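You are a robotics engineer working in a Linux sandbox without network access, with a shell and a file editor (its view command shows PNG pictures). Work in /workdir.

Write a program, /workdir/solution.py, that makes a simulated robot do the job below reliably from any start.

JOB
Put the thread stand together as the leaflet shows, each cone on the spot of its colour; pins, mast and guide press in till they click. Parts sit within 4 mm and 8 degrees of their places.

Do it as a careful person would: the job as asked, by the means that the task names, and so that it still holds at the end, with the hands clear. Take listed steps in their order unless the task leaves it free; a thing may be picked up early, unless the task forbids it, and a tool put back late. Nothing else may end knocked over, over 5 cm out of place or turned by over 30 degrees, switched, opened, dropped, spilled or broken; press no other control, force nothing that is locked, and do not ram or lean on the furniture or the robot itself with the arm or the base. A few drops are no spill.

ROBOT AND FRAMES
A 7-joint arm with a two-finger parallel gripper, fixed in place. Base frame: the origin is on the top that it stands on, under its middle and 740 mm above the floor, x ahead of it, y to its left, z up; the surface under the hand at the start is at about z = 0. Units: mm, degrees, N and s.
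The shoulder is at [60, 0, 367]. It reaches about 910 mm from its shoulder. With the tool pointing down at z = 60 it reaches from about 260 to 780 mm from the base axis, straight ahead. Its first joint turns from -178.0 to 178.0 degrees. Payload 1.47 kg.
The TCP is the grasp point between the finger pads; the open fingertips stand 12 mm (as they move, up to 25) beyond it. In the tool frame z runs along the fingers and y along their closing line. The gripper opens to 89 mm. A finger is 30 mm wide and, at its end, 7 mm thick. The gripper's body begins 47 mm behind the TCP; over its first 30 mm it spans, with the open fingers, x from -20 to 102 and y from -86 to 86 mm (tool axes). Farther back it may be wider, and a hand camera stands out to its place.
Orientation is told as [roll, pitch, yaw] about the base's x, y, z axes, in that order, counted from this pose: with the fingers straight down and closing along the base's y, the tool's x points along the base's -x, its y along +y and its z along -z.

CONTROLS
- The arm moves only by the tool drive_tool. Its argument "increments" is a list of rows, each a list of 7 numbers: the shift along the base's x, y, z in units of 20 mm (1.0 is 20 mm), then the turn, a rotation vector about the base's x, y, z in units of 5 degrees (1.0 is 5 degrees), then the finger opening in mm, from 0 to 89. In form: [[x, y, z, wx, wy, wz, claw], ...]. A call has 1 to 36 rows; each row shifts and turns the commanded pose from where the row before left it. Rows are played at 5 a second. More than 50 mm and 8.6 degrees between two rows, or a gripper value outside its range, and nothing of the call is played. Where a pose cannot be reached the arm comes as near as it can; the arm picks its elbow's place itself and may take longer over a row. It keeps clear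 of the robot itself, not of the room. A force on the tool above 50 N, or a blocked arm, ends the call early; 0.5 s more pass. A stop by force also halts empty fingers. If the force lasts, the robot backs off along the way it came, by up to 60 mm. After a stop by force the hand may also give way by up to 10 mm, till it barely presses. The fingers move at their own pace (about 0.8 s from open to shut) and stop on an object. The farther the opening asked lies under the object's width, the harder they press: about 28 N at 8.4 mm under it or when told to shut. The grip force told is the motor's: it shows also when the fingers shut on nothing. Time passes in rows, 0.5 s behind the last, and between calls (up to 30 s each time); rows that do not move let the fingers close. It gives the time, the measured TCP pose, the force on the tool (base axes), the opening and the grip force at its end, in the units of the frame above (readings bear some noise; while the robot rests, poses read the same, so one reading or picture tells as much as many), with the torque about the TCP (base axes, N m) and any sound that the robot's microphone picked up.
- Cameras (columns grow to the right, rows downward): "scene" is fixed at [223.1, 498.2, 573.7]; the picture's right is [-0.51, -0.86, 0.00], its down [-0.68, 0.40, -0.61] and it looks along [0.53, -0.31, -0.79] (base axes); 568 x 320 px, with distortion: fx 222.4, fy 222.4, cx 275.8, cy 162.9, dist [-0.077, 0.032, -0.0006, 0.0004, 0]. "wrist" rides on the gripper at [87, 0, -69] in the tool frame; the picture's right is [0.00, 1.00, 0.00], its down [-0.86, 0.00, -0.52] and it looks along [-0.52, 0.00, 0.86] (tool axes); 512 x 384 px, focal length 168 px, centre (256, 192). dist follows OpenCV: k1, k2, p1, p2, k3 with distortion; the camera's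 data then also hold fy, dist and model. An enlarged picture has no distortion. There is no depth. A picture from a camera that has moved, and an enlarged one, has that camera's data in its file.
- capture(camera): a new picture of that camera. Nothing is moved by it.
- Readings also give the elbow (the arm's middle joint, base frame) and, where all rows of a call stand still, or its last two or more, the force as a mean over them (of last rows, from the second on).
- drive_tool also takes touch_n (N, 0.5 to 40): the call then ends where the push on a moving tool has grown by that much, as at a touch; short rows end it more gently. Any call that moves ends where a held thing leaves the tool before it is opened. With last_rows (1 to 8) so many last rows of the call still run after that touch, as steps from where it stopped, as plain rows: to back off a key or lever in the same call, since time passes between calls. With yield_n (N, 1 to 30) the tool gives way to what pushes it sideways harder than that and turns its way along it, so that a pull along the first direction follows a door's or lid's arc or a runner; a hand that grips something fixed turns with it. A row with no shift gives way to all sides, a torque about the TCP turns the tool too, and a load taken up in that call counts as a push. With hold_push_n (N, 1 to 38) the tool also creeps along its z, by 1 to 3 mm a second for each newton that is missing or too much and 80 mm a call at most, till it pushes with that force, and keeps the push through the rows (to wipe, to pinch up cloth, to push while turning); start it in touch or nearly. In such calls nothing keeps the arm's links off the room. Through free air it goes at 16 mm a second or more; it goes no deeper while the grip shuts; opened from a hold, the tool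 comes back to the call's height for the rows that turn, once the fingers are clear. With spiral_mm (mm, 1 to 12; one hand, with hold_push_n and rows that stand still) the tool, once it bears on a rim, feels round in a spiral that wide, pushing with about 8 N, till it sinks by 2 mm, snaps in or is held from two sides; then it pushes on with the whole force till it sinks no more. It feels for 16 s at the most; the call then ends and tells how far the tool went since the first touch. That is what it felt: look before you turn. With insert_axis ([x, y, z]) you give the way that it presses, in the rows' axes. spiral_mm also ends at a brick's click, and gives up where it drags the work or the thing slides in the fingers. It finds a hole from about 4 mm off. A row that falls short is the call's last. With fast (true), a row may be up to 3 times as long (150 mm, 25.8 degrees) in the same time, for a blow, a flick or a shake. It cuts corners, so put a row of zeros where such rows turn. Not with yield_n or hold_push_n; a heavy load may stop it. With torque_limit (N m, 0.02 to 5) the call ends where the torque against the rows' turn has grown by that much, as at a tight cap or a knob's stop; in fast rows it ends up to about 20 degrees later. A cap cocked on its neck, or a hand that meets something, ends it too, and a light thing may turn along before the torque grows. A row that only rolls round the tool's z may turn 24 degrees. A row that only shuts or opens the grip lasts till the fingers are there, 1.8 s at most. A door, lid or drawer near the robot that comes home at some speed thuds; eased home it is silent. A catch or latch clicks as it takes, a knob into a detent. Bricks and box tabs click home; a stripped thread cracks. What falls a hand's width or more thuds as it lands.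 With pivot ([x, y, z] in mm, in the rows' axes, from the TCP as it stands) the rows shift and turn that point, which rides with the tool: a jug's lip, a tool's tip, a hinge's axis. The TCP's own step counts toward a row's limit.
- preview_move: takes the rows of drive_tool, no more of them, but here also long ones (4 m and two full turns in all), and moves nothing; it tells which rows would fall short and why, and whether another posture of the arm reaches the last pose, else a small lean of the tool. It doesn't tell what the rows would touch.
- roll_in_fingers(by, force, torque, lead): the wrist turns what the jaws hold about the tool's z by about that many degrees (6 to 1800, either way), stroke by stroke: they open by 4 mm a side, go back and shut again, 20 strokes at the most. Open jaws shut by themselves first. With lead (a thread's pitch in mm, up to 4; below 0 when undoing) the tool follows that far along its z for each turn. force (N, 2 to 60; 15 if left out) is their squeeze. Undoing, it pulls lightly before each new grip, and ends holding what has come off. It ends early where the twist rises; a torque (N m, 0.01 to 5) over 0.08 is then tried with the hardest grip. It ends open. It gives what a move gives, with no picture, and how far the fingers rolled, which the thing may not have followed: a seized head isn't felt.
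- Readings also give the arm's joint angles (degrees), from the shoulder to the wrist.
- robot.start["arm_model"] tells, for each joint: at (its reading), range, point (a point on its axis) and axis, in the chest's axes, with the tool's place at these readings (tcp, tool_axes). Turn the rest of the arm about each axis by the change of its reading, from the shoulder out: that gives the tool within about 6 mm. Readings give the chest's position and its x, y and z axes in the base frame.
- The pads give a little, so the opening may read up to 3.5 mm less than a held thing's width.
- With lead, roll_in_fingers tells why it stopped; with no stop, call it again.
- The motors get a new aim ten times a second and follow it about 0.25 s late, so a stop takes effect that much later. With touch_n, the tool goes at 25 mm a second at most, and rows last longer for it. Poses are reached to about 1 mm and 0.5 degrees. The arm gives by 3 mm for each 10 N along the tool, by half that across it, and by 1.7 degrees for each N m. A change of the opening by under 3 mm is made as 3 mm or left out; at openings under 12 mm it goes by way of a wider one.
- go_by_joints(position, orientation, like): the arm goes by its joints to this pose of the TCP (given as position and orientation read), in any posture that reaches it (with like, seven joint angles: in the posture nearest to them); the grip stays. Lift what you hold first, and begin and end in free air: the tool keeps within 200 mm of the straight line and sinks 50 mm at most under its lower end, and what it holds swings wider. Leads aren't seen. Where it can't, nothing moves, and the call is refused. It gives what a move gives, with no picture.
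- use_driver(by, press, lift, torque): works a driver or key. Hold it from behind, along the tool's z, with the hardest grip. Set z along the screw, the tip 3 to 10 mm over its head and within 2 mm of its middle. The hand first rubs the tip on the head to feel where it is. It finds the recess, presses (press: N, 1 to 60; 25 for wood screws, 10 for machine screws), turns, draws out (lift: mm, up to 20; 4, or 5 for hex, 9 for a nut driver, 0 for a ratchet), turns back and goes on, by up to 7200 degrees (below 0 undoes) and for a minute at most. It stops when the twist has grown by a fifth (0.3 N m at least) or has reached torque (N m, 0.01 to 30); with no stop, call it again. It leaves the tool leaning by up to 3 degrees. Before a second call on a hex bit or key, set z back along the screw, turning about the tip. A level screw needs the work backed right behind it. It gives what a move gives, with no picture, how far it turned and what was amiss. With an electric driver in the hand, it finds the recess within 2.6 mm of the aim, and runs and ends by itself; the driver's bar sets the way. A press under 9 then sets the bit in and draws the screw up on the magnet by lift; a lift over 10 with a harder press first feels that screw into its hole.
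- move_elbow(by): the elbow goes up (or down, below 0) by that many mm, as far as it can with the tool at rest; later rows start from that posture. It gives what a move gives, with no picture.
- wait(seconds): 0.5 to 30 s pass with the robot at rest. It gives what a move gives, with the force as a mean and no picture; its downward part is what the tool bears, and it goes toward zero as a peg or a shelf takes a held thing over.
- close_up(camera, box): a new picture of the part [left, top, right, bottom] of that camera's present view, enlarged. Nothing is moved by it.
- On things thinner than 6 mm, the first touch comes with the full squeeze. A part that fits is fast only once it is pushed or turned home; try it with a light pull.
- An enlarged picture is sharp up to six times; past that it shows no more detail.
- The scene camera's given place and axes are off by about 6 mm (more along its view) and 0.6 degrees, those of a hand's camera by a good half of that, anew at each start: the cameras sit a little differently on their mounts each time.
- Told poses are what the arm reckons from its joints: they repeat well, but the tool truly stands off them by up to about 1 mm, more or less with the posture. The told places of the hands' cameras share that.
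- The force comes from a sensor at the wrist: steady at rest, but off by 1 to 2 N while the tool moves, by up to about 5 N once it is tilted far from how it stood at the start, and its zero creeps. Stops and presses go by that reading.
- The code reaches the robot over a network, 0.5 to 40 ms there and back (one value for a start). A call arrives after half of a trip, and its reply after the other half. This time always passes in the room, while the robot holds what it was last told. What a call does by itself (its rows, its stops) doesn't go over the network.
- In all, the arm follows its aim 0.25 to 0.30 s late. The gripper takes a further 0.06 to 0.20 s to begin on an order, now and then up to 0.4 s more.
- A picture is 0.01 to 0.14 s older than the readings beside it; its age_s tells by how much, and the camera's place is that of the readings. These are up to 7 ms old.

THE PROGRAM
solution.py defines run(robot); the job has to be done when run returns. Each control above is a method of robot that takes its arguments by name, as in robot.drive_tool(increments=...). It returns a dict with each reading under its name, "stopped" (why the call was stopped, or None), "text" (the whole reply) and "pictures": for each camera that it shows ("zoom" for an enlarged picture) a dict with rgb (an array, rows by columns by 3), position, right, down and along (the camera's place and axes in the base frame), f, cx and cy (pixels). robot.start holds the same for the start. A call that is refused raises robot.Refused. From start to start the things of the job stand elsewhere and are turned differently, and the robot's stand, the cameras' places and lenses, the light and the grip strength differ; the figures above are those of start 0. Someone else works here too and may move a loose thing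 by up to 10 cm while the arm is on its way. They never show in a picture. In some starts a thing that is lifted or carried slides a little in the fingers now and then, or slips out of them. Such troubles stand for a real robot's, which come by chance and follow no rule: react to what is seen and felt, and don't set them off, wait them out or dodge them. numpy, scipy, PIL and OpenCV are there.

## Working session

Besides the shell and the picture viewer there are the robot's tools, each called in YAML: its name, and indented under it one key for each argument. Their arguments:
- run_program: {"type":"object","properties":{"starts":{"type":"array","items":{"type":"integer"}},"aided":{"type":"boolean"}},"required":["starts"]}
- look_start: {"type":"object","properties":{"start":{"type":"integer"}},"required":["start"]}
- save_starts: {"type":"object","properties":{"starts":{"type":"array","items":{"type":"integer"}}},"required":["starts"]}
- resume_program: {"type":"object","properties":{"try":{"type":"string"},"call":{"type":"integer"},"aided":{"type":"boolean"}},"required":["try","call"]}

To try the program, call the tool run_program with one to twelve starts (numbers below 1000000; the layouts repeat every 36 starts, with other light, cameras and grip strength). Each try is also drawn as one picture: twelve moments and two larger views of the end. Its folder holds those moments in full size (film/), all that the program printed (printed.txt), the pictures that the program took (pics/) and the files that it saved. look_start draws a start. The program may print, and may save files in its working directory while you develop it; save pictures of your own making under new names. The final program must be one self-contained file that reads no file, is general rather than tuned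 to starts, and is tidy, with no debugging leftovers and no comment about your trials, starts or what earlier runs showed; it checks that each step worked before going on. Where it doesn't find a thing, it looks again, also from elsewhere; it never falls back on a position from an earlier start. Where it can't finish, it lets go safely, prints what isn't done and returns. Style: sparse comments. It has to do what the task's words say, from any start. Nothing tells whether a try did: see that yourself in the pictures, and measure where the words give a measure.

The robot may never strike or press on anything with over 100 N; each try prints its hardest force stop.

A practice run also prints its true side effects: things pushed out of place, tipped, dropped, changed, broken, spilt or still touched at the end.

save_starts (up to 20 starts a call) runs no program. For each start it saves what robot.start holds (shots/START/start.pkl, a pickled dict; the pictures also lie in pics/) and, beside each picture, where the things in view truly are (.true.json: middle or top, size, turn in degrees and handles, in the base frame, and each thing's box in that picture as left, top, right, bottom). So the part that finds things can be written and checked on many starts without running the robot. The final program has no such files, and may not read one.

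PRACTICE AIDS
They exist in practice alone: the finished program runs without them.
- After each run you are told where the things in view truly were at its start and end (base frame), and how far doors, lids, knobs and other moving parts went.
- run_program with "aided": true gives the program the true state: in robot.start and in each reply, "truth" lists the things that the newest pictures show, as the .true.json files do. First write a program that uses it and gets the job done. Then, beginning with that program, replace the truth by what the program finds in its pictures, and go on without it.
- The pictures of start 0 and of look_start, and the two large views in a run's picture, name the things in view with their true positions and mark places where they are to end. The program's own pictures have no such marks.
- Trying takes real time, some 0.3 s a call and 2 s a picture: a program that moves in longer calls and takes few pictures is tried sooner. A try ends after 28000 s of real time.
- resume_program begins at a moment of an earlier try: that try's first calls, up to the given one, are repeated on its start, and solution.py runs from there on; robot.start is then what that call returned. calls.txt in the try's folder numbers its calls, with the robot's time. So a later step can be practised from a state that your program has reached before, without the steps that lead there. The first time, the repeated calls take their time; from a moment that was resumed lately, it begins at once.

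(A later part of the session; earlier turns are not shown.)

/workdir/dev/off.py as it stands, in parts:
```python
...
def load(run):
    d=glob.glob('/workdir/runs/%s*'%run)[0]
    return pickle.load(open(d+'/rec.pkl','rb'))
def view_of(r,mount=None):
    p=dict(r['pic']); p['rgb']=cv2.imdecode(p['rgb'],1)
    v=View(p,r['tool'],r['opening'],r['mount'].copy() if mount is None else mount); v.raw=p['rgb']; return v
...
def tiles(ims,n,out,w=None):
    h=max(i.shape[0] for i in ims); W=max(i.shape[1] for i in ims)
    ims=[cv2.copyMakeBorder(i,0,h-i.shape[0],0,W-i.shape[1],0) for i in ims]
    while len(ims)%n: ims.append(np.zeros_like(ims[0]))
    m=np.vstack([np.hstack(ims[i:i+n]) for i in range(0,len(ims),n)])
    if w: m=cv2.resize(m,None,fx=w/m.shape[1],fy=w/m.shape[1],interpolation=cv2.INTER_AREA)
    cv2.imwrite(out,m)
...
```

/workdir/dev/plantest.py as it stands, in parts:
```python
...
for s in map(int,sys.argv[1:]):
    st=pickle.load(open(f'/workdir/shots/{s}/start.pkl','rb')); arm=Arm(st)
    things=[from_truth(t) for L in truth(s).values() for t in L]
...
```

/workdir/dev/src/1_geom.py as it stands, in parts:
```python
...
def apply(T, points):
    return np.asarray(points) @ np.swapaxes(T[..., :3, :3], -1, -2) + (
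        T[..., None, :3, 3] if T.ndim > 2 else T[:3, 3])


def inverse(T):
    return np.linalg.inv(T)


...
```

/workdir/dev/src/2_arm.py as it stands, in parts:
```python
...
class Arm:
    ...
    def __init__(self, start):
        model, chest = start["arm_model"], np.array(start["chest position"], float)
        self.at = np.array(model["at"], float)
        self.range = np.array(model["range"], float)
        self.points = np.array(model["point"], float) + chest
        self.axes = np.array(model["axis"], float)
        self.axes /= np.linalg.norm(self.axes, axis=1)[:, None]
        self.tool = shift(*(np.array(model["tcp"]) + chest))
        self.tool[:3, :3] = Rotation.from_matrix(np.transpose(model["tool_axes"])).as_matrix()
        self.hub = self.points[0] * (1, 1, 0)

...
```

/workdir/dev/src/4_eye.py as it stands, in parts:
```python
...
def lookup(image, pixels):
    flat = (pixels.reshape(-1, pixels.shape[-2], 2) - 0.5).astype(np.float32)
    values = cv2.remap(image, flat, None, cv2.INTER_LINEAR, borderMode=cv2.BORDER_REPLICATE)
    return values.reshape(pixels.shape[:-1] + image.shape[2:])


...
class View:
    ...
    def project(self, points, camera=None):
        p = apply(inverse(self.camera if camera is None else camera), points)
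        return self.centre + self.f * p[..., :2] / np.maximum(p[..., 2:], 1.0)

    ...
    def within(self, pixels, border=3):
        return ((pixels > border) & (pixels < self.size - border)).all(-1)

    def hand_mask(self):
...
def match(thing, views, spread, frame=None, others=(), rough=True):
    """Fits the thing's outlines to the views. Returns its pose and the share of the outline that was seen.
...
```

run_program:
  starts: [33,7,8,9,10,11,12,13]
  aided: true

```text
start 33: the program ran to its end; ended at 106 s after 130 calls; force stops 0; side effects: none; picture: runs/011_start33/film.png
truly, at the start (base frame, mm): thread stand base middle [516.0, -48.0, 11.0], turned -110.0 degrees; cone holder middle [334.0, 40.0, 23.0], turned 32.0 degrees; red thread cone middle [736.0, -150.0, 50.0], turned 92.0 degrees; cone holder middle [253.0, 137.0, 23.0], turned 33.0 degrees; blue thread cone middle [790.0, 25.0, 50.0], turned -13.0 degrees; spool pin middle [328.0, 261.0, 57.0], turned -42.0 degrees; spool pin middle [373.0, 221.0, 57.0], turned -42.0 degrees; stand mast middle [417.0, 180.0, 111.0], turned -42.0 degrees; thread guide middle [443.0, -264.0, 11.0], turned 152.0 degrees; leaflet middle [581.0, 247.0, 133.0], turned -43.0 degrees; parts board middle [373.0, 221.0, 11.0], turned -42.0 degrees
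truly, at the end (base frame, mm): thread stand base middle [516.0, -48.0, 11.0], turned -110.0 degrees; cone holder middle [334.0, 40.0, 23.0], turned 32.0 degrees; red thread cone middle [736.0, -150.0, 50.0], turned 92.0 degrees; cone holder middle [253.0, 137.0, 23.0], turned 33.0 degrees; blue thread cone middle [790.0, 25.0, 50.0], turned -13.0 degrees; spool pin middle [575.0, 58.0, 6.0], turned 65.0 degrees; spool pin middle [373.0, 221.0, 57.0], turned -42.0 degrees; stand mast middle [417.0, 180.0, 111.0], turned -43.0 degrees; thread guide middle [443.0, -264.0, 11.0], turned 152.0 degrees; parts board middle [373.0, 221.0, 11.0], turned -43.0 degrees; leaflet middle [582.0, 248.0, 133.0], turned -43.0 degrees
trouble pin Lost ['pin']
  now [575.0, 58.0, 6.0] 91
[i:i + 36], **options))
  File "solution.py", line 376, in take
    raise Lost(part)
<run_path>.Lost: <<run_path>.Thing object at 0x7f2d7b5d29c0>

During handling of the above exception, another exception occurred:

Traceback (most recent call last):
  File "solution.py", line 1195, in run
    try: job.run()
         ~~~~~~~^^
  File "solution.py", line 1132, in run
    self.recover(part, trouble)
    ~~~~~~~~~~~~^^^^^^^^^^^^^^^
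  File "solution.py", line 1227, in _recover
    if t['tilt'] > 12: raise RuntimeError('lying')
                       ^^^^^^^^^^^^^^^^^^^^^^^^^^^
RuntimeError: lying

start 7: the program ran to its end; ended at 593 s after 613 calls; force stops 0; side effects: none; picture: runs/011_start7/film.png
truly, at the start (base frame, mm): thread stand base middle [326.0, 291.0, 11.0], turned -176.0 degrees; red thread cone middle [596.0, 382.0, 50.0], turned 154.0 degrees; cone holder middle [133.0, 249.0, 23.0], turned -89.0 degrees; blue thread cone middle [433.0, 426.0, 50.0], turned -83.0 degrees; spool pin middle [19.0, 426.0, 57.0], turned -6.0 degrees; spool pin middle [78.0, 419.0, 57.0], turned -6.0 degrees; stand mast middle [138.0, 413.0, 111.0], turned -6.0 degrees; thread guide middle [558.0, 214.0, 11.0], turned 100.0 degrees; leaflet middle [290.0, 595.0, 133.0], turned 2.0 degrees; parts board middle [78.0, 419.0, 11.0], turned -6.0 degrees
truly, at the end (base frame, mm): thread stand base middle [326.0, 291.0, 11.0], turned -176.0 degrees; cone holder middle [389.0, 296.0, 44.0], turned -58.0 degrees; red thread cone middle [389.0, 295.0, 76.0], turned 159.0 degrees; cone holder middle [262.0, 287.0, 44.0], turned -73.0 degrees; blue thread cone middle [262.0, 287.0, 76.0], turned -102.0 degrees; spool pin middle [390.0, 296.0, 56.0], turned -103.0 degrees; stand mast middle [326.0, 291.0, 110.0], turned 4.0 degrees; thread guide middle [326.0, 291.0, 206.0], turned -176.0 degrees; leaflet middle [290.0, 595.0, 133.0], turned 2.0 degrees; parts board middle [78.0, 419.0, 11.0], turned -6.0 degrees

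start 8: the program ran to its end; ended at 388 s after 402 calls; force stops 0; side effects: cone holder0 is still touched; picture: runs/011_start8/film.png
truly, at the start (base frame, mm): thread stand base middle [289.0, -82.0, 11.0], turned -120.0 degrees; cone holder middle [232.0, 441.0, 23.0], turned -8.0 degrees; red thread cone middle [425.0, 110.0, 50.0], turned 55.0 degrees; cone holder middle [176.0, 92.0, 23.0], turned 66.0 degrees; blue thread cone middle [552.0, -74.0, 50.0], turned 59.0 degrees; spool pin middle [240.0, 279.0, 57.0], turned -42.0 degrees; spool pin middle [285.0, 240.0, 57.0], turned -42.0 degrees; stand mast middle [330.0, 200.0, 111.0], turned -42.0 degrees; thread guide middle [440.0, -230.0, 11.0], turned -131.0 degrees; leaflet middle [575.0, 234.0, 133.0], turned -43.0 degrees
truly, at the end (base frame, mm): thread stand base middle [288.0, -82.0, 11.0], turned -119.0 degrees; cone holder middle [257.0, -138.0, 134.0], turned -150.0 degrees; red thread cone middle [425.0, 110.0, 50.0], turned 55.0 degrees; cone holder middle [319.0, -27.0, 44.0], turned 38.0 degrees; blue thread cone middle [552.0, -74.0, 50.0], turned 59.0 degrees; spool pin middle [320.0, -27.0, 56.0], turned -165.0 degrees; spool pin middle [251.0, -137.0, 64.0], turned -152.0 degrees; stand mast middle [288.0, -82.0, 110.0], turned -120.0 degrees; thread guide middle [440.0, -230.0, 11.0], turned -131.0 degrees; parts board middle [285.0, 240.0, 11.0], turned -42.0 degrees
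trouble pin Lost ['pin']
  now [251.0, -137.0, 64.0] 8
trouble pin Lost ['pin']
  now [251.0, -137.0, 64.0] 8
trouble pin Lost ['pin']
  now [251.0, -137.0, 64.0] 8
trouble holder Setback ['something is in the way']
   ~^^^^^^^^^^^^^^^
  File "solution.py", line 1052, in put
    raise Setback("something is in the way")
<run_path>.Setback: something is in the way

During handling of the above exception, another exception occurred:

Traceback (most recent call last):
  File "solution.py", line 1195, in run
    try: job.run()
         ~~~~~~~^^
  File "solution.py", line 1132, in run
    self.recover(part, trouble)
    ~~~~~~~~~~~~^^^^^^^^^^^^^^^
  File "solution.py", line 1215, in _recover
    if self.hand.held: raise RuntimeError('held')
                       ^^^^^^^^^^^^^^^^^^^^^^^^^^
RuntimeError: held

start 9: the program ran to its end; ended at 250 s after 295 calls; force stops 0; side effects: none; picture: runs/011_start9/film.png
truly, at the start (base frame, mm): thread stand base middle [438.0, -150.0, 11.0], turned 48.0 degrees; cone holder middle [291.0, 23.0, 23.0], turned -173.0 degrees; red thread cone middle [625.0, -48.0, 50.0], turned 18.0 degrees; cone holder middle [361.0, -55.0, 23.0], turned -137.0 degrees; blue thread cone middle [499.0, 21.0, 50.0], turned 44.0 degrees; spool pin middle [364.0, 218.0, 57.0], turned -46.0 degrees; spool pin middle [406.0, 175.0, 57.0], turned -46.0 degrees; stand mast middle [448.0, 132.0, 111.0], turned -46.0 degrees; thread guide middle [630.0, -231.0, 11.0], turned -134.0 degrees; parts board middle [406.0, 175.0, 11.0], turned -46.0 degrees; leaflet middle [649.0, 159.0, 133.0], turned -46.0 degrees
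truly, at the end (base frame, mm): thread stand base middle [438.0, -150.0, 11.0], turned 48.0 degrees; cone holder middle [292.0, 23.0, 23.0], turned -173.0 degrees; red thread cone middle [625.0, -48.0, 50.0], turned 18.0 degrees; cone holder middle [361.0, -55.0, 23.0], turned -137.0 degrees; blue thread cone middle [499.0, 21.0, 50.0], turned 44.0 degrees; spool pin middle [394.0, -197.0, 56.0], turned -75.0 degrees; spool pin middle [480.0, -103.0, 56.0], turned -132.0 degrees; stand mast middle [368.0, 45.0, 22.0], turned -41.0 degrees; thread guide middle [630.0, -231.0, 11.0], turned -134.0 degrees; parts board middle [406.0, 175.0, 11.0], turned -46.0 degrees
trouble mast Lost ['mast']
  now [368.0, 45.0, 22.0] 98
[i:i + 36], **options))
  File "solution.py", line 376, in take
    raise Lost(part)
<run_path>.Lost: <<run_path>.Thing object at 0x7f199fbd38a0>

During handling of the above exception, another exception occurred:

Traceback (most recent call last):
  File "solution.py", line 1195, in run
    try: job.run()
         ~~~~~~~^^
  File "solution.py", line 1132, in run
    self.recover(part, trouble)
    ~~~~~~~~~~~~^^^^^^^^^^^^^^^
  File "solution.py", line 1227, in _recover
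    if t['tilt'] > 12: raise RuntimeError('lying')
                       ^^^^^^^^^^^^^^^^^^^^^^^^^^^
RuntimeError: lying

start 10: the program ran to its end; ended at 624 s after 624 calls; force stops 0; side effects: none; picture: runs/011_start10/film.png
truly, at the start (base frame, mm): thread stand base middle [456.0, -66.0, 11.0], turned 168.0 degrees; cone holder middle [493.0, 129.0, 23.0], turned -147.0 degrees; red thread cone middle [783.0, -56.0, 50.0], turned 83.0 degrees; cone holder middle [298.0, 30.0, 23.0], turned -161.0 degrees; blue thread cone middle [661.0, -30.0, 50.0], turned 33.0 degrees; spool pin middle [291.0, 267.0, 57.0], turned -53.0 degrees; spool pin middle [327.0, 219.0, 57.0], turned -53.0 degrees; stand mast middle [363.0, 171.0, 111.0], turned -53.0 degrees; thread guide middle [603.0, -281.0, 11.0], turned 152.0 degrees
truly, at the end (base frame, mm): thread stand base middle [456.0, -66.0, 11.0], turned 168.0 degrees; cone holder middle [393.0, -52.0, 44.0], turned -173.0 degrees; red thread cone middle [518.0, -79.0, 76.0], turned 176.0 degrees; cone holder middle [518.0, -79.0, 44.0], turned 108.0 degrees; blue thread cone middle [393.0, -52.0, 76.0], turned 35.0 degrees; spool pin middle [519.0, -79.0, 56.0], turned -149.0 degrees; stand mast middle [456.0, -66.0, 110.0], turned -12.0 degrees; thread guide middle [456.0, -66.0, 206.0], turned 167.0 degrees; leaflet middle [635.0, 239.0, 133.0], turned -45.0 degrees
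trouble holder Lost ['holder']
  now [354.0, 41.0, 23.0] 0

start 11: the program ran to its end; ended at 607 s after 612 calls; force stops 0; side effects: none; picture: runs/011_start11/film.png
truly, at the start (base frame, mm): thread stand base middle [226.0, -228.0, 11.0], turned -93.0 degrees; cone holder middle [62.0, -223.0, 23.0], turned -135.0 degrees; red thread cone middle [356.0, -623.0, 50.0], turned -25.0 degrees; cone holder middle [342.0, -149.0, 23.0], turned 133.0 degrees; blue thread cone middle [102.0, -334.0, 50.0], turned -68.0 degrees; spool pin middle [333.0, 69.0, 57.0], turned -91.0 degrees; spool pin middle [333.0, 9.0, 57.0], turned -91.0 degrees; stand mast middle [332.0, -51.0, 111.0], turned -91.0 degrees; thread guide middle [136.0, -525.0, 11.0], turned 69.0 degrees; leaflet middle [516.0, -257.0, 133.0], turned -87.0 degrees
truly, at the end (base frame, mm): thread stand base middle [226.0, -228.0, 11.0], turned -93.0 degrees; cone holder middle [223.0, -292.0, 44.0], turned -47.0 degrees; red thread cone middle [229.0, -164.0, 76.0], turned -18.0 degrees; cone holder middle [229.0, -163.0, 44.0], turned 104.0 degrees; blue thread cone middle [222.0, -290.0, 76.0], turned -40.0 degrees; spool pin middle [223.0, -292.0, 56.0], turned -180.0 degrees; stand mast middle [226.0, -228.0, 110.0], turned -93.0 degrees; thread guide middle [226.0, -228.0, 206.0], turned 87.0 degrees; leaflet middle [516.0, -257.0, 133.0], turned -87.0 degrees; parts board middle [333.0, 9.0, 11.0], turned -91.0 degrees

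start 12: the program ran to its end; ended at 546 s after 581 calls; force stops 0; side effects: none; picture: runs/011_start12/film.png
truly, at the start (base frame, mm): thread stand base middle [442.0, -23.0, 11.0], turned -47.0 degrees; cone holder middle [337.0, -104.0, 23.0], turned 75.0 degrees; red thread cone middle [682.0, -174.0, 50.0], turned -59.0 degrees; cone holder middle [264.0, 71.0, 23.0], turned -78.0 degrees; blue thread cone middle [581.0, 8.0, 50.0], turned 119.0 degrees; spool pin middle [301.0, 254.0, 57.0], turned -61.0 degrees; spool pin middle [330.0, 202.0, 57.0], turned -61.0 degrees; stand mast middle [360.0, 149.0, 111.0], turned -61.0 degrees; thread guide middle [380.0, -262.0, 11.0], turned -52.0 degrees; leaflet middle [635.0, 169.0, 133.0], turned -45.0 degrees; parts board middle [330.0, 202.0, 11.0], turned -61.0 degrees
truly, at the end (base frame, mm): thread stand base middle [442.0, -23.0, 11.0], turned -47.0 degrees; cone holder middle [486.0, -70.0, 44.0], turned 97.0 degrees; red thread cone middle [398.0, 23.0, 76.0], turned -40.0 degrees; cone holder middle [398.0, 23.0, 44.0], turned -94.0 degrees; blue thread cone middle [487.0, -70.0, 76.0], turned 36.0 degrees; spool pin middle [486.0, -70.0, 56.0], turned -131.0 degrees; stand mast middle [442.0, -23.0, 110.0], turned -46.0 degrees; thread guide middle [442.0, -23.0, 206.0], turned -47.0 degrees; leaflet middle [635.0, 169.0, 133.0], turned -45.0 degrees; parts board middle [331.0, 202.0, 11.0], turned -61.0 degrees

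start 13: the program ran to its end; ended at 625 s after 630 calls; force stops 0; side effects: none; picture: runs/011_start13/film.png
truly, at the start (base frame, mm): thread stand base middle [297.0, -15.0, 11.0], turned 50.0 degrees; cone holder middle [180.0, 108.0, 23.0], turned 9.0 degrees; red thread cone middle [578.0, -5.0, 50.0], turned 173.0 degrees; cone holder middle [136.0, 219.0, 23.0], turned 168.0 degrees; blue thread cone middle [385.0, 183.0, 50.0], turned 7.0 degrees; spool pin middle [222.0, 352.0, 57.0], turned -51.0 degrees; spool pin middle [259.0, 305.0, 57.0], turned -51.0 degrees; stand mast middle [297.0, 259.0, 111.0], turned -51.0 degrees; thread guide middle [456.0, -157.0, 11.0], turned 132.0 degrees
truly, at the end (base frame, mm): thread stand base middle [296.0, -14.0, 11.0], turned 49.0 degrees; cone holder middle [337.0, 34.0, 44.0], turned -18.0 degrees; red thread cone middle [252.0, -63.0, 71.0], turned 157.0 degrees; cone holder middle [136.0, 219.0, 23.0], turned 168.0 degrees; blue thread cone middle [337.0, 34.0, 76.0], turned -10.0 degrees; spool pin middle [338.0, 34.0, 56.0], turned -115.0 degrees; stand mast middle [296.0, -14.0, 110.0], turned -131.0 degrees; thread guide middle [296.0, -14.0, 206.0], turned -131.0 degrees; leaflet middle [566.0, 237.0, 133.0], turned -44.0 degrees
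trouble holder Setback ['no way to take it']
  now [136.0, 219.0, 23.0] 0
trouble holder Setback ['no way to take it']
  now [136.0, 219.0, 23.0] 0
trouble holder Setback ['no way to take it']
  now [136.0, 219.0, 23.0] 0
trouble blue Lost ['blue']
  now [305.0, 139.0, 50.0] 0
```

```bash
cd /workdir; for s in 33 8 9; do grep -B3 "left the tool" runs/011_start$s/log.txt | cut -c1-200 | sed 's/stopped in row/ROW/'; done; grep -c "lower False" runs/011*/log.txt | tr '\n' ' ' | sed 's/runs.011_start//g; s/.log.txt//g'; echo; grep -c "> press" runs/011*/log.txt | tr '\n' ' '| sed 's/runs.011_start//g; s/.log.txt//g'; echo; grep -h "drive" runs/01[01]*/log.txt | awk '{g=$(13); w=$(12); if (w>5 && w<50 && g>1.5 && g<20) print}' | cut -c1-90 | head -20; grep -n "would fall" runs/011_start13/log.txt | head -2 | cut -c1-220
```

```text
   #102 drive 6 [329.2, 260.8, 110.5] F [-0.4, 0.0, -0.8] w 10.0 27.7 
> put call 102
   #104 drive 7 [329.3, 260.6, 344.1] F [-0.3, 0.0, -0.3] w 10.0 27.8 
   #105 drive 16 [520.9, 58.0, 342.7] F [-0.3, 0.4, -0.2] w 0.0 22.7 heard: thud ROW 14: the held thing left the tool; the commanded pose is
   #166 drive 6 [285.3, 240.7, 110.6] F [0.0, -0.3, -0.3] w 10.0 27.9 
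> put call 166
   #168 drive 7 [285.2, 240.0, 342.9] F [-0.1, -0.5, -0.3] w 10.0 28.0 
   #169 drive 19 [257.9, -137.7, 343.3] F [0.5, -0.2, 0.1] w 0.0 22.4 heard: thud ROW 19: the held thing left the tool; the commanded pose is
   #264 drive 2 [447.0, 131.5, 190.0] F [-0.3, -0.2, -0.1] w 11.9 27.2 
   #265 drive 6 [447.1, 131.6, 219.5] F [-0.1, -0.3, -0.9] w 11.9 27.8 
> put call 265
   #267 drive 4 [447.5, 131.5, 331.6] F [-0.4, -0.5, 0.0] w 0.0 22.9 ROW 4: the held thing left the tool; the commanded pose is 
10:0 11:0 12:0 13:0 33:0 7:0 8:0 9:2 
10:1 11:1 12:0 13:1 33:0 7:1 8:0 9:0 
```

```bash
cd /workdir; cat > dev/t3.py <<'E'
exec(open('/workdir/dev/off.py').read())
ims=[]
for run,P,rng in (('011_start33',(575,58,6),None),('011_start9',(368,45,22),None),('011_start8',(251,-137,64),None),('010_start6',(492,-12,6),(62,75))):
    rec=load(run); sel=rec[-12:] if run!='011_start8' else [r for r in rec if 169<r['n']<200][:12]
    if rng: sel=[r for r in rec[rng[0]:] if abs(r['pic']['f']-404.8)<1][:12]
    L=[]
    for r in sel:
        v=view_of(r); a=v.project(np.array(P,float))
        if v.within(a,30): L.append((v,a))
    for v,a in (L*4)[:4]:
        ims.append(cv2.resize(cv2.getRectSubPix(v.raw[...,::-1].copy(),(240,180),tuple(map(float,a))),(400,300),interpolation=cv2.INTER_CUBIC))
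tiles(ims,4,'dev/a.png')
E
python3 dev/t3.py
```

```text
(no output)
```

View /workdir/dev/a.png

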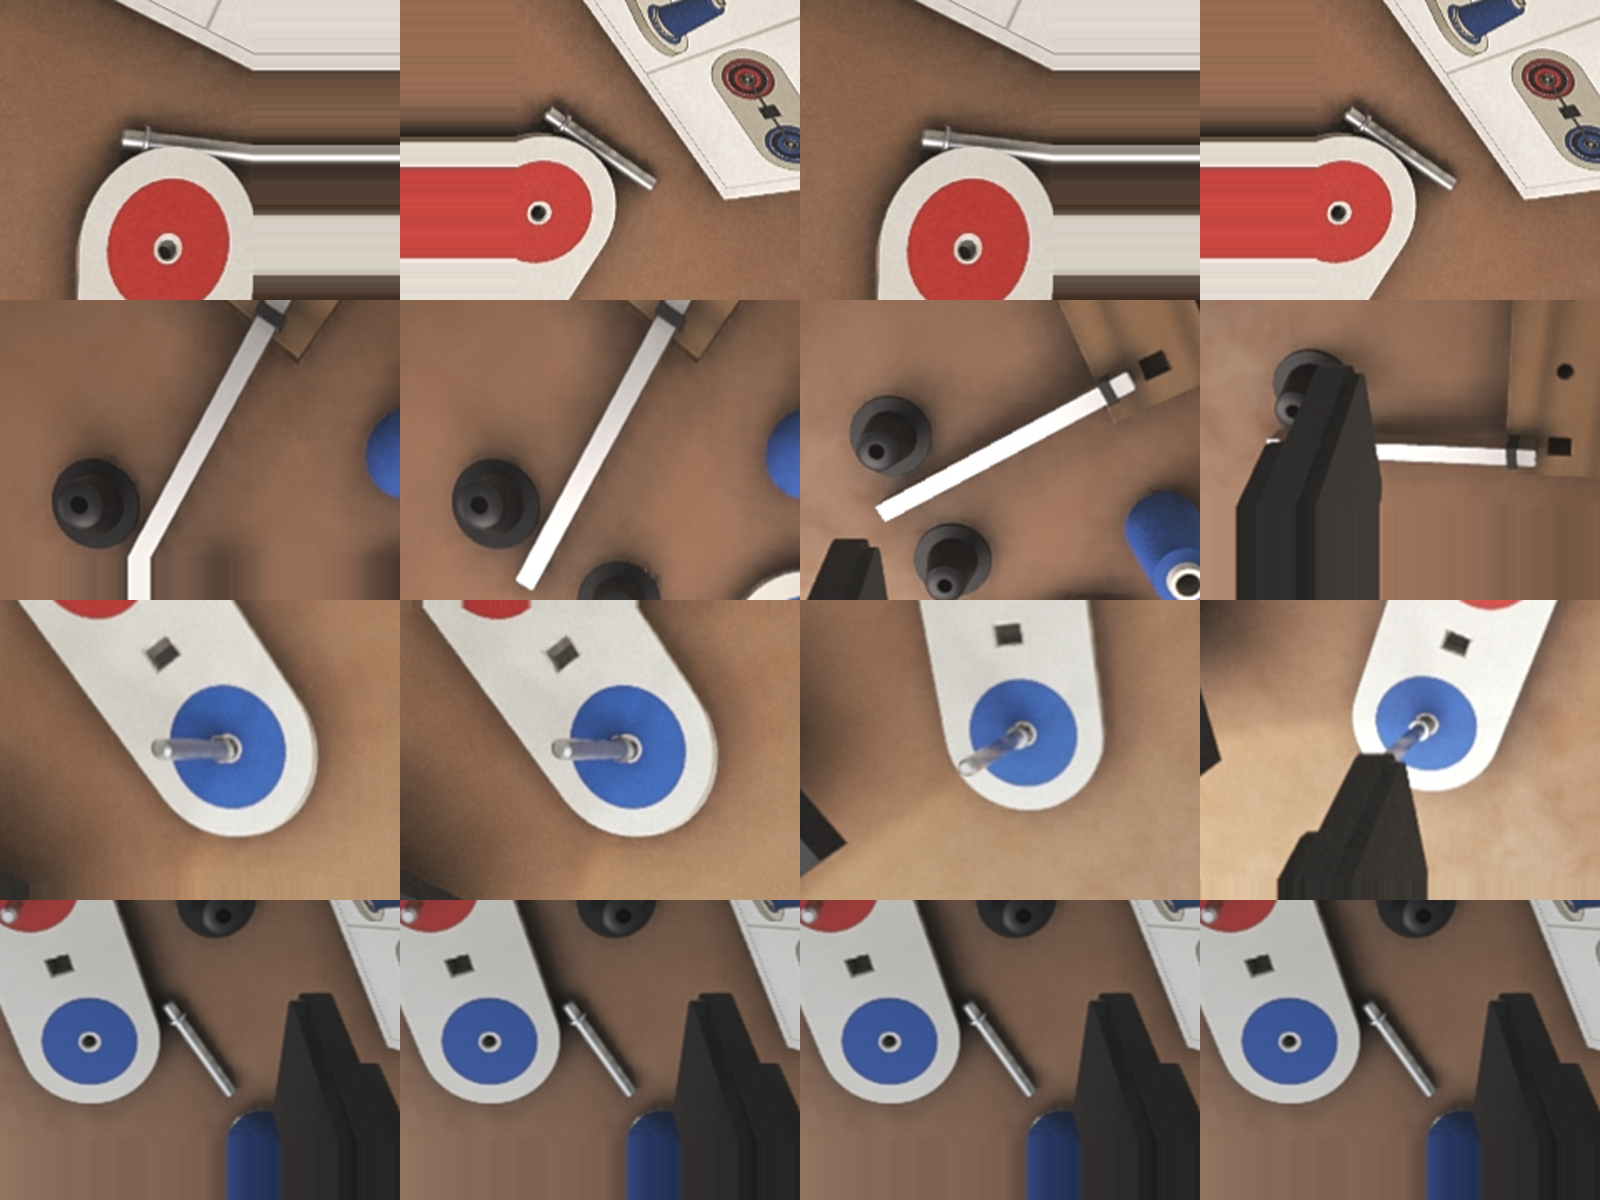

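```bash
cd /workdir
python3 - <<'E'
exec(open('/workdir/dev/off.py').read())
import collections
print(collections.Counter(tuple(np.round(pickle.load(open(f'shots/{s}/start.pkl','rb'))['chest position']).tolist()) for s in range(36)))
ims=[]
for run in ('011_start13','011_start11','011_start7','011_start8','010_start1','010_start6'):
    rec=load(run); M=rec[-1]['mount']; acc=np.zeros((400,400,3)); w=np.zeros((400,400,1))+1e-6
    g=np.stack(np.meshgrid(np.linspace(-200,300,400),np.linspace(300,-200,400)),-1); P=np.dstack([g,np.full((400,400),100.)])
    for r in rec[:36]:
        v=view_of(r,M); a=v.project(P); ok=(v.within(a)&(apply(inverse(v.camera),P)[...,2]>50)&(lookup(v.hand_mask(),a)<.5))[...,None]
        acc+=lookup(v.rgb,a)*ok; w+=ok
    im=(255*(acc/w/255)**.6).astype(np.uint8)[...,::-1].copy()
    px=lambda x,y:(int((x+200)*.8),int((300-y)*.8))
    cv2.rectangle(im,px(-140,215),px(142,-132),(0,255,0),1); cv2.putText(im,run,(5,15),0,.5,(0,255,255),1); ims.append(im)
tiles(ims,3,'dev/a.png')
E
```

```text
Counter({(-0.0, -0.0, 367.0): 36})
```

View /workdir/dev/a.png

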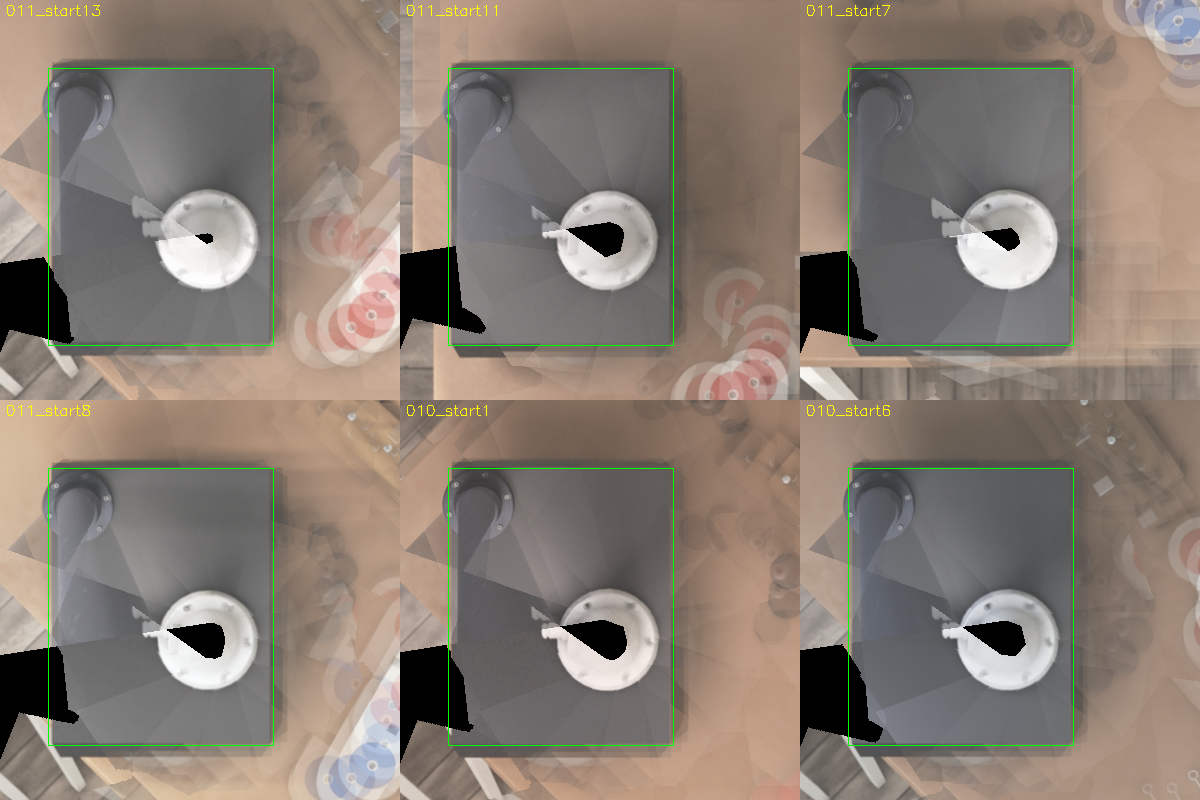

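```bash
cd /workdir; wc -l dev/src/*.py dev/*.py; cat dev/src/1_geom.py
```

```text
  274 dev/src/1_geom.py
  175 dev/src/2_arm.py
  133 dev/src/3_plan.py
  233 dev/src/4_eye.py
  322 dev/src/6_job.py
   31 dev/aided.py
   61 dev/debug.py
   61 dev/dims.py
   23 dev/hough.py
   27 dev/layouts.py
   33 dev/lib0.py
   11 dev/lib1.py
   10 dev/mont.py
   23 dev/off.py
   25 dev/plantest.py
   23 dev/rect.py
   13 dev/refit.py
    7 dev/show.py
    9 dev/t1.py
   54 dev/t2.py
   12 dev/t3.py
   27 dev/t4.py
   30 dev/t5.py
    8 dev/tile.py
    9 dev/truth.py
    6 dev/tworld.py
 1640 total
"""Assembles the thread stand: pins, mast, cone holders, cones, guide."""
from functools import lru_cache

import cv2
import numpy as np
from scipy import ndimage
from scipy.spatial import ConvexHull
from scipy.spatial.transform import Rotation


class Setback(Exception):
    """A step did not work; it may be tried again."""


class Lost(Setback):
    """A thing is not where it was thought to be."""


# ---------------------------------------------------------------- frames

DOWN = np.diag([1.0, -1.0, -1.0, 1.0])


def shift(x=0.0, y=0.0, z=0.0):
    T = np.eye(4)
    T[:3, 3] = x, y, z
    return T


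def turn(axis, degrees):
    i, j = {"x": (1, 2), "y": (2, 0), "z": (0, 1)}[axis]
    c, s = np.cos(np.radians(degrees)), np.sin(np.radians(degrees))
    T = np.eye(4)
    T[i, i], T[i, j], T[j, i], T[j, j] = c, -s, s, c
    return T


def nudge(v):
    """The pose of three shifts (mm) and a rotation vector (degrees)."""
    T = shift(*v[:3])
    T[:3, :3] = cv2.Rodrigues(np.radians(np.asarray(v[3:6], float)))[0]
    return T


def aimed(yaw, lean=0.0, roll=0.0):
    """Fingers down, camera side towards yaw, fingers leaning towards that side."""
    return turn("z", yaw) @ turn("y", -lean) @ turn("x", roll) @ DOWN


def apply(T, points):
    return np.asarray(points) @ np.swapaxes(T[..., :3, :3], -1, -2) + (
        T[..., None, :3, 3] if T.ndim > 2 else T[:3, 3])


def inverse(T):
    return np.linalg.inv(T)


def wrap(degrees):
    return (degrees + 180.0) % 360.0 - 180.0


def bearing(v):
    return np.degrees(np.arctan2(v[..., 1], v[..., 0]))


def step_between(A, B):
    """Shift and rotation vector, in base axes, that take pose A to pose B."""
    spin = Rotation.from_matrix(B[:3, :3] @ A[:3, :3].T).as_rotvec(degrees=True)
    return B[:3, 3] - A[:3, 3], spin


def apart(A, B):
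    return np.linalg.norm(A[:3, 3] - B[:3, 3])


def line(A, B, mm=10.0, degrees=4.0):
    move, spin = step_between(A, B)
    n = int(max(1, np.ceil(np.linalg.norm(move) / mm), np.ceil(np.linalg.norm(spin) / degrees)))
    share = np.linspace(0, 1, n + 1)[:, None]
    path = np.tile(np.eye(4), (n + 1, 1, 1))
    path[:, :3, :3] = Rotation.from_rotvec(share * spin, degrees=True).as_matrix() @ A[:3, :3]
    path[:, :3, 3] = A[:3, 3] + share * move
    return path


# ---------------------------------------------------------------- shapes

class Piece:
    """A convex piece; its tone tells how it stands out in a picture."""

    def __init__(self, corners, tone=None, solid=True):
        hull = ConvexHull(np.asarray(corners, float))
        self.corners = hull.points[hull.vertices]
        self.planes = np.unique(hull.equations.round(3), axis=0)
        self.faces = hull.points[hull.simplices]
        self.tone, self.solid = tone, solid


def ring(radius, z, x=0.0, n=36):
    a = np.linspace(0, 2 * np.pi, n, endpoint=False)
    return np.c_[x + radius * np.cos(a), radius * np.sin(a), np.full(n, z)]


def lathe(profile, x=0.0, n=36):
    return np.vstack([ring(r, z, x, n) for r, z in profile])


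def box(xs, ys, zs):
    return np.array([(x, y, z) for x in xs for y in ys for z in zs], float)


def slab(half_x, half_y, *zs):
    return box((-half_x, half_x), (-half_y, half_y), zs)


def rounded(xs, half_y, radius, z):
    middles = box((xs[0] + radius, xs[1] - radius), (radius - half_y, half_y - radius), (0,))
    return np.vstack([ring(radius, z, n=12) + m for m in middles])


def mark(radius, z, tone, x=0.0):
    return Piece(lathe([(radius, z), (radius, z + 0.05)], x, 48), tone, solid=False)


def skin(pieces, spacing):
    """Points spread over the surfaces of the pieces."""
    points = [p.corners for p in pieces if p.solid]
    for a, b, c in np.concatenate([p.faces for p in pieces if p.solid]):
        n = int(max(np.linalg.norm(b - a), np.linalg.norm(c - a), np.linalg.norm(c - b)) * 2 / spacing) + 1
        i, j = np.nonzero(np.add.outer(np.arange(n + 1), np.arange(n + 1)) <= n)
        points.append(a + np.outer(i, b - a) / n + np.outer(j, c - a) / n)
    points = np.vstack(points)
    return points[np.unique(np.floor(points / spacing), axis=0, return_index=True)[1]]


BASE_TOP = 21.2
SPOT_X = {"red": 64.0, "blue": -64.0}
PEG = 12.5
HEIGHT = {"pin": 95.0, "mast": 203.0, "holder": 45.0, "red": 100.0, "blue": 100.0, "guide": 22.0}


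def cone_shape(colour):
    return [Piece(lathe([(24, 0), (24, 5)], n=24)),
            Piece(lathe([(24, 5), (27.6, 7.6), (19.7, 90), (11.7, 92.8)]), colour),
            Piece(lathe([(11.7, 92.8), (10.7, 100)]), "pale"),
            mark(7.8, 100, "hole")]


def guide_shape():
    pieces = [Piece(slab(10.95, 12.9, 0.1, 21.3), "dark")]
    for side in (-1, 1):
        rod = lathe([(1.65, 11 * side), (1.65, 56 * side)], n=8)
        pieces += [Piece(apply(shift(z=17.4) @ turn("y", 90), rod), "metal"),
                   Piece(lathe([(7.4, 15.9), (8.55, 17.4), (7.4, 18.9)], 64.1 * side, 8), "metal")]
    return pieces


def base_shape():
    def oval(*zs):
        return np.vstack([ring(52, z, x, 48) for z in zs for x in SPOT_X.values()])
    pieces = [Piece(oval(0, BASE_TOP - 0.8)), Piece(oval(BASE_TOP - 0.8, BASE_TOP - 0.7), "pale", solid=False)]
    for colour, x in SPOT_X.items():
        pieces += [mark(35.9, BASE_TOP, colour, x), mark(8.1, BASE_TOP - 0.05, "pale", x)]
    return pieces


LEAFLET_FACE = np.array([(x, y, z) for x in (-210, 210) for y, z in ((0, 0), (135, 265))], float)

SHAPES = {
    "base": base_shape(),
    "pin": [Piece(lathe([(3.5, 0), (4.9, 1.5), (4.9, 13)], n=24), "mirror"),
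            Piece(lathe([(7.5, 13), (7.5, 14.8)], n=24)),
            mark(7.3, 15, "metal"),
            Piece(lathe([(5, 15), (5, 93), (3.1, 95)], n=24), "mirror"),
            mark(3.1, 95, "pale")],
    "mast": [Piece(np.vstack([slab(4.5, 6.5, 0), slab(6, 8, 1.5, 13)]), "mirror"),
             Piece(slab(8.2, 10.2, 13, 19.5), "dark"),
             Piece(np.vstack([slab(6, 8, 19.5, 201.9), slab(4.9, 6.9, 203)]), "mirror"),
             Piece(slab(4.9, 6.9, 203, 203.05), "pale", solid=False)],
    "holder": [Piece(lathe([(29, 0), (29, 4)]), "dark"),
               Piece(lathe([(19.1, 4), (14, 43)]), "dark"),
               Piece(lathe([(14, 43), (11.5, 45)])),
               mark(5.4, 45, "hole")],
    "red": cone_shape("red"),
    "blue": cone_shape("blue"),
    "guide": guide_shape(),
    "board": [Piece(slab(85, 40, 0, 22))],
    "leaflet": [Piece(np.vstack([LEAFLET_FACE, LEAFLET_FACE + (0, 2, 0)]), "pale"),
                Piece(box((-210, 210), (0, 193), (0, 4)))],
    "wall": [Piece(box((-1500, 1500), (190, 400), (0, 1500)))],
    "stand": [Piece(box((-140, 142), (-132, 215), (72, 101))),
              Piece(lathe([(128, 0), (128, 72)], n=16)),
              Piece(lathe([(64, 101), (52, 260), (62, 420)], 60, 16)),
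              Piece(lathe([(30, 101), (30, 1200)], n=12) + (-95, 160, 0))],
}


def fingertip(opening):
    """How far the fingertips stand beyond the TCP."""
    return np.sqrt(58.0 ** 2 - (opening / 2 - 7.5) ** 2) - 33.0


@lru_cache(None)
def hand_shape(opening):
    pieces = [Piece(np.vstack([rounded((-21, 30), 44, 8, -46), rounded((-23, 31), 51, 10, -56),
                               rounded((-28, 34), 51, 14, -95), rounded((-37, 37), 45, 24, -150)])),
              Piece(box((-55, -25), (-16, 16), (-118, -81))),
              Piece(lathe([(38, -150), (38, -190)], n=16)),
              Piece(box((-10, 10), (-53, 53), (-179, -157))),
              Piece(np.vstack([box((33,), (-5, 5), (-130, -114)), box((84,), (-5, 5), (-98, -84))])),
              Piece(apply(shift(93, 0, -81) @ turn("y", -31), slab(13, 13, -13, 12)))]
    gap, tip = opening / 2, fingertip(opening)
    knuckle = np.interp(opening, (0, 10, 45, 89), (53, 57, 72, 87))
    back = np.interp(opening, (0, 10, 45, 89), (-42, -44, -52, -70))
    for side in (-1, 1):
        parts = [box((-16, 16), (gap, gap + 7), (tip - 40, tip)),
                 box((-9, 9), (gap + 7, gap + 13), (tip - 42, tip - 10)),
                 np.vstack([box((-15, 15), (gap + 5, gap + 19), (tip - 52, tip - 40)),
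                            box((-15, 15), (13, 27), (-62,))]),
                 np.vstack([box((-11, 11), (gap + 17,), (tip - 42,)), box((-7, 7), (knuckle,), (back - 4, back + 5)),
                            box((-7, 7), (40,), (back - 22,))])]
        pieces += [Piece(p * (1, side, 1)) for p in parts]
    return pieces


@lru_cache(None)
def hand_skin(opening):
    return skin(hand_shape(opening), 8.0)


@lru_cache(None)
def part_skin(kind):
    return skin(SHAPES[kind], 7.0)


class Thing:
    def __init__(self, kind, pose=None):
        self.kind, self.pose = kind, pose
        self.seat = None

    @property
    def pieces(self):
        return SHAPES[self.kind]

    @property
    def middle(self):
        return apply(self.pose, (0, 0, HEIGHT.get(self.kind, 2 * BASE_TOP) / 2))

    @property
    def upright(self):
        return self.pose[2, 2] > 0.94


def clearance(points, things, radius=0.0, table=True):
    """For each row of points, the least room (at most 60 mm) to the things and the table."""
    flat = points.reshape(-1, 3).astype(np.float32)
    room = np.full(len(flat), 60.0 + radius, np.float32)
    if table:
        room = np.minimum(room, flat[:, 2] + 12)
    x, y, z = np.ascontiguousarray(flat.T)
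    for thing in things:
        for piece in thing.pieces:
            if not piece.solid:
                continue
            corners = apply(thing.pose, piece.corners)
            low, high = corners.min(0) - 40 - radius, corners.max(0) + 40 + radius
            near = np.flatnonzero((z < high[2]) & (x > low[0]) & (x < high[0]) & (y > low[1]) & (y < high[1]))
            planes = (piece.planes @ inverse(thing.pose)).astype(np.float32)
            for part in np.array_split(near, len(near) // 50000 + 1):
                room[part] = np.minimum(room[part], (planes[:, :3] @ flat[part].T + planes[:, 3:]).max(0))
    return room.reshape(points.shape[:-1]).min(-1) - radius
```

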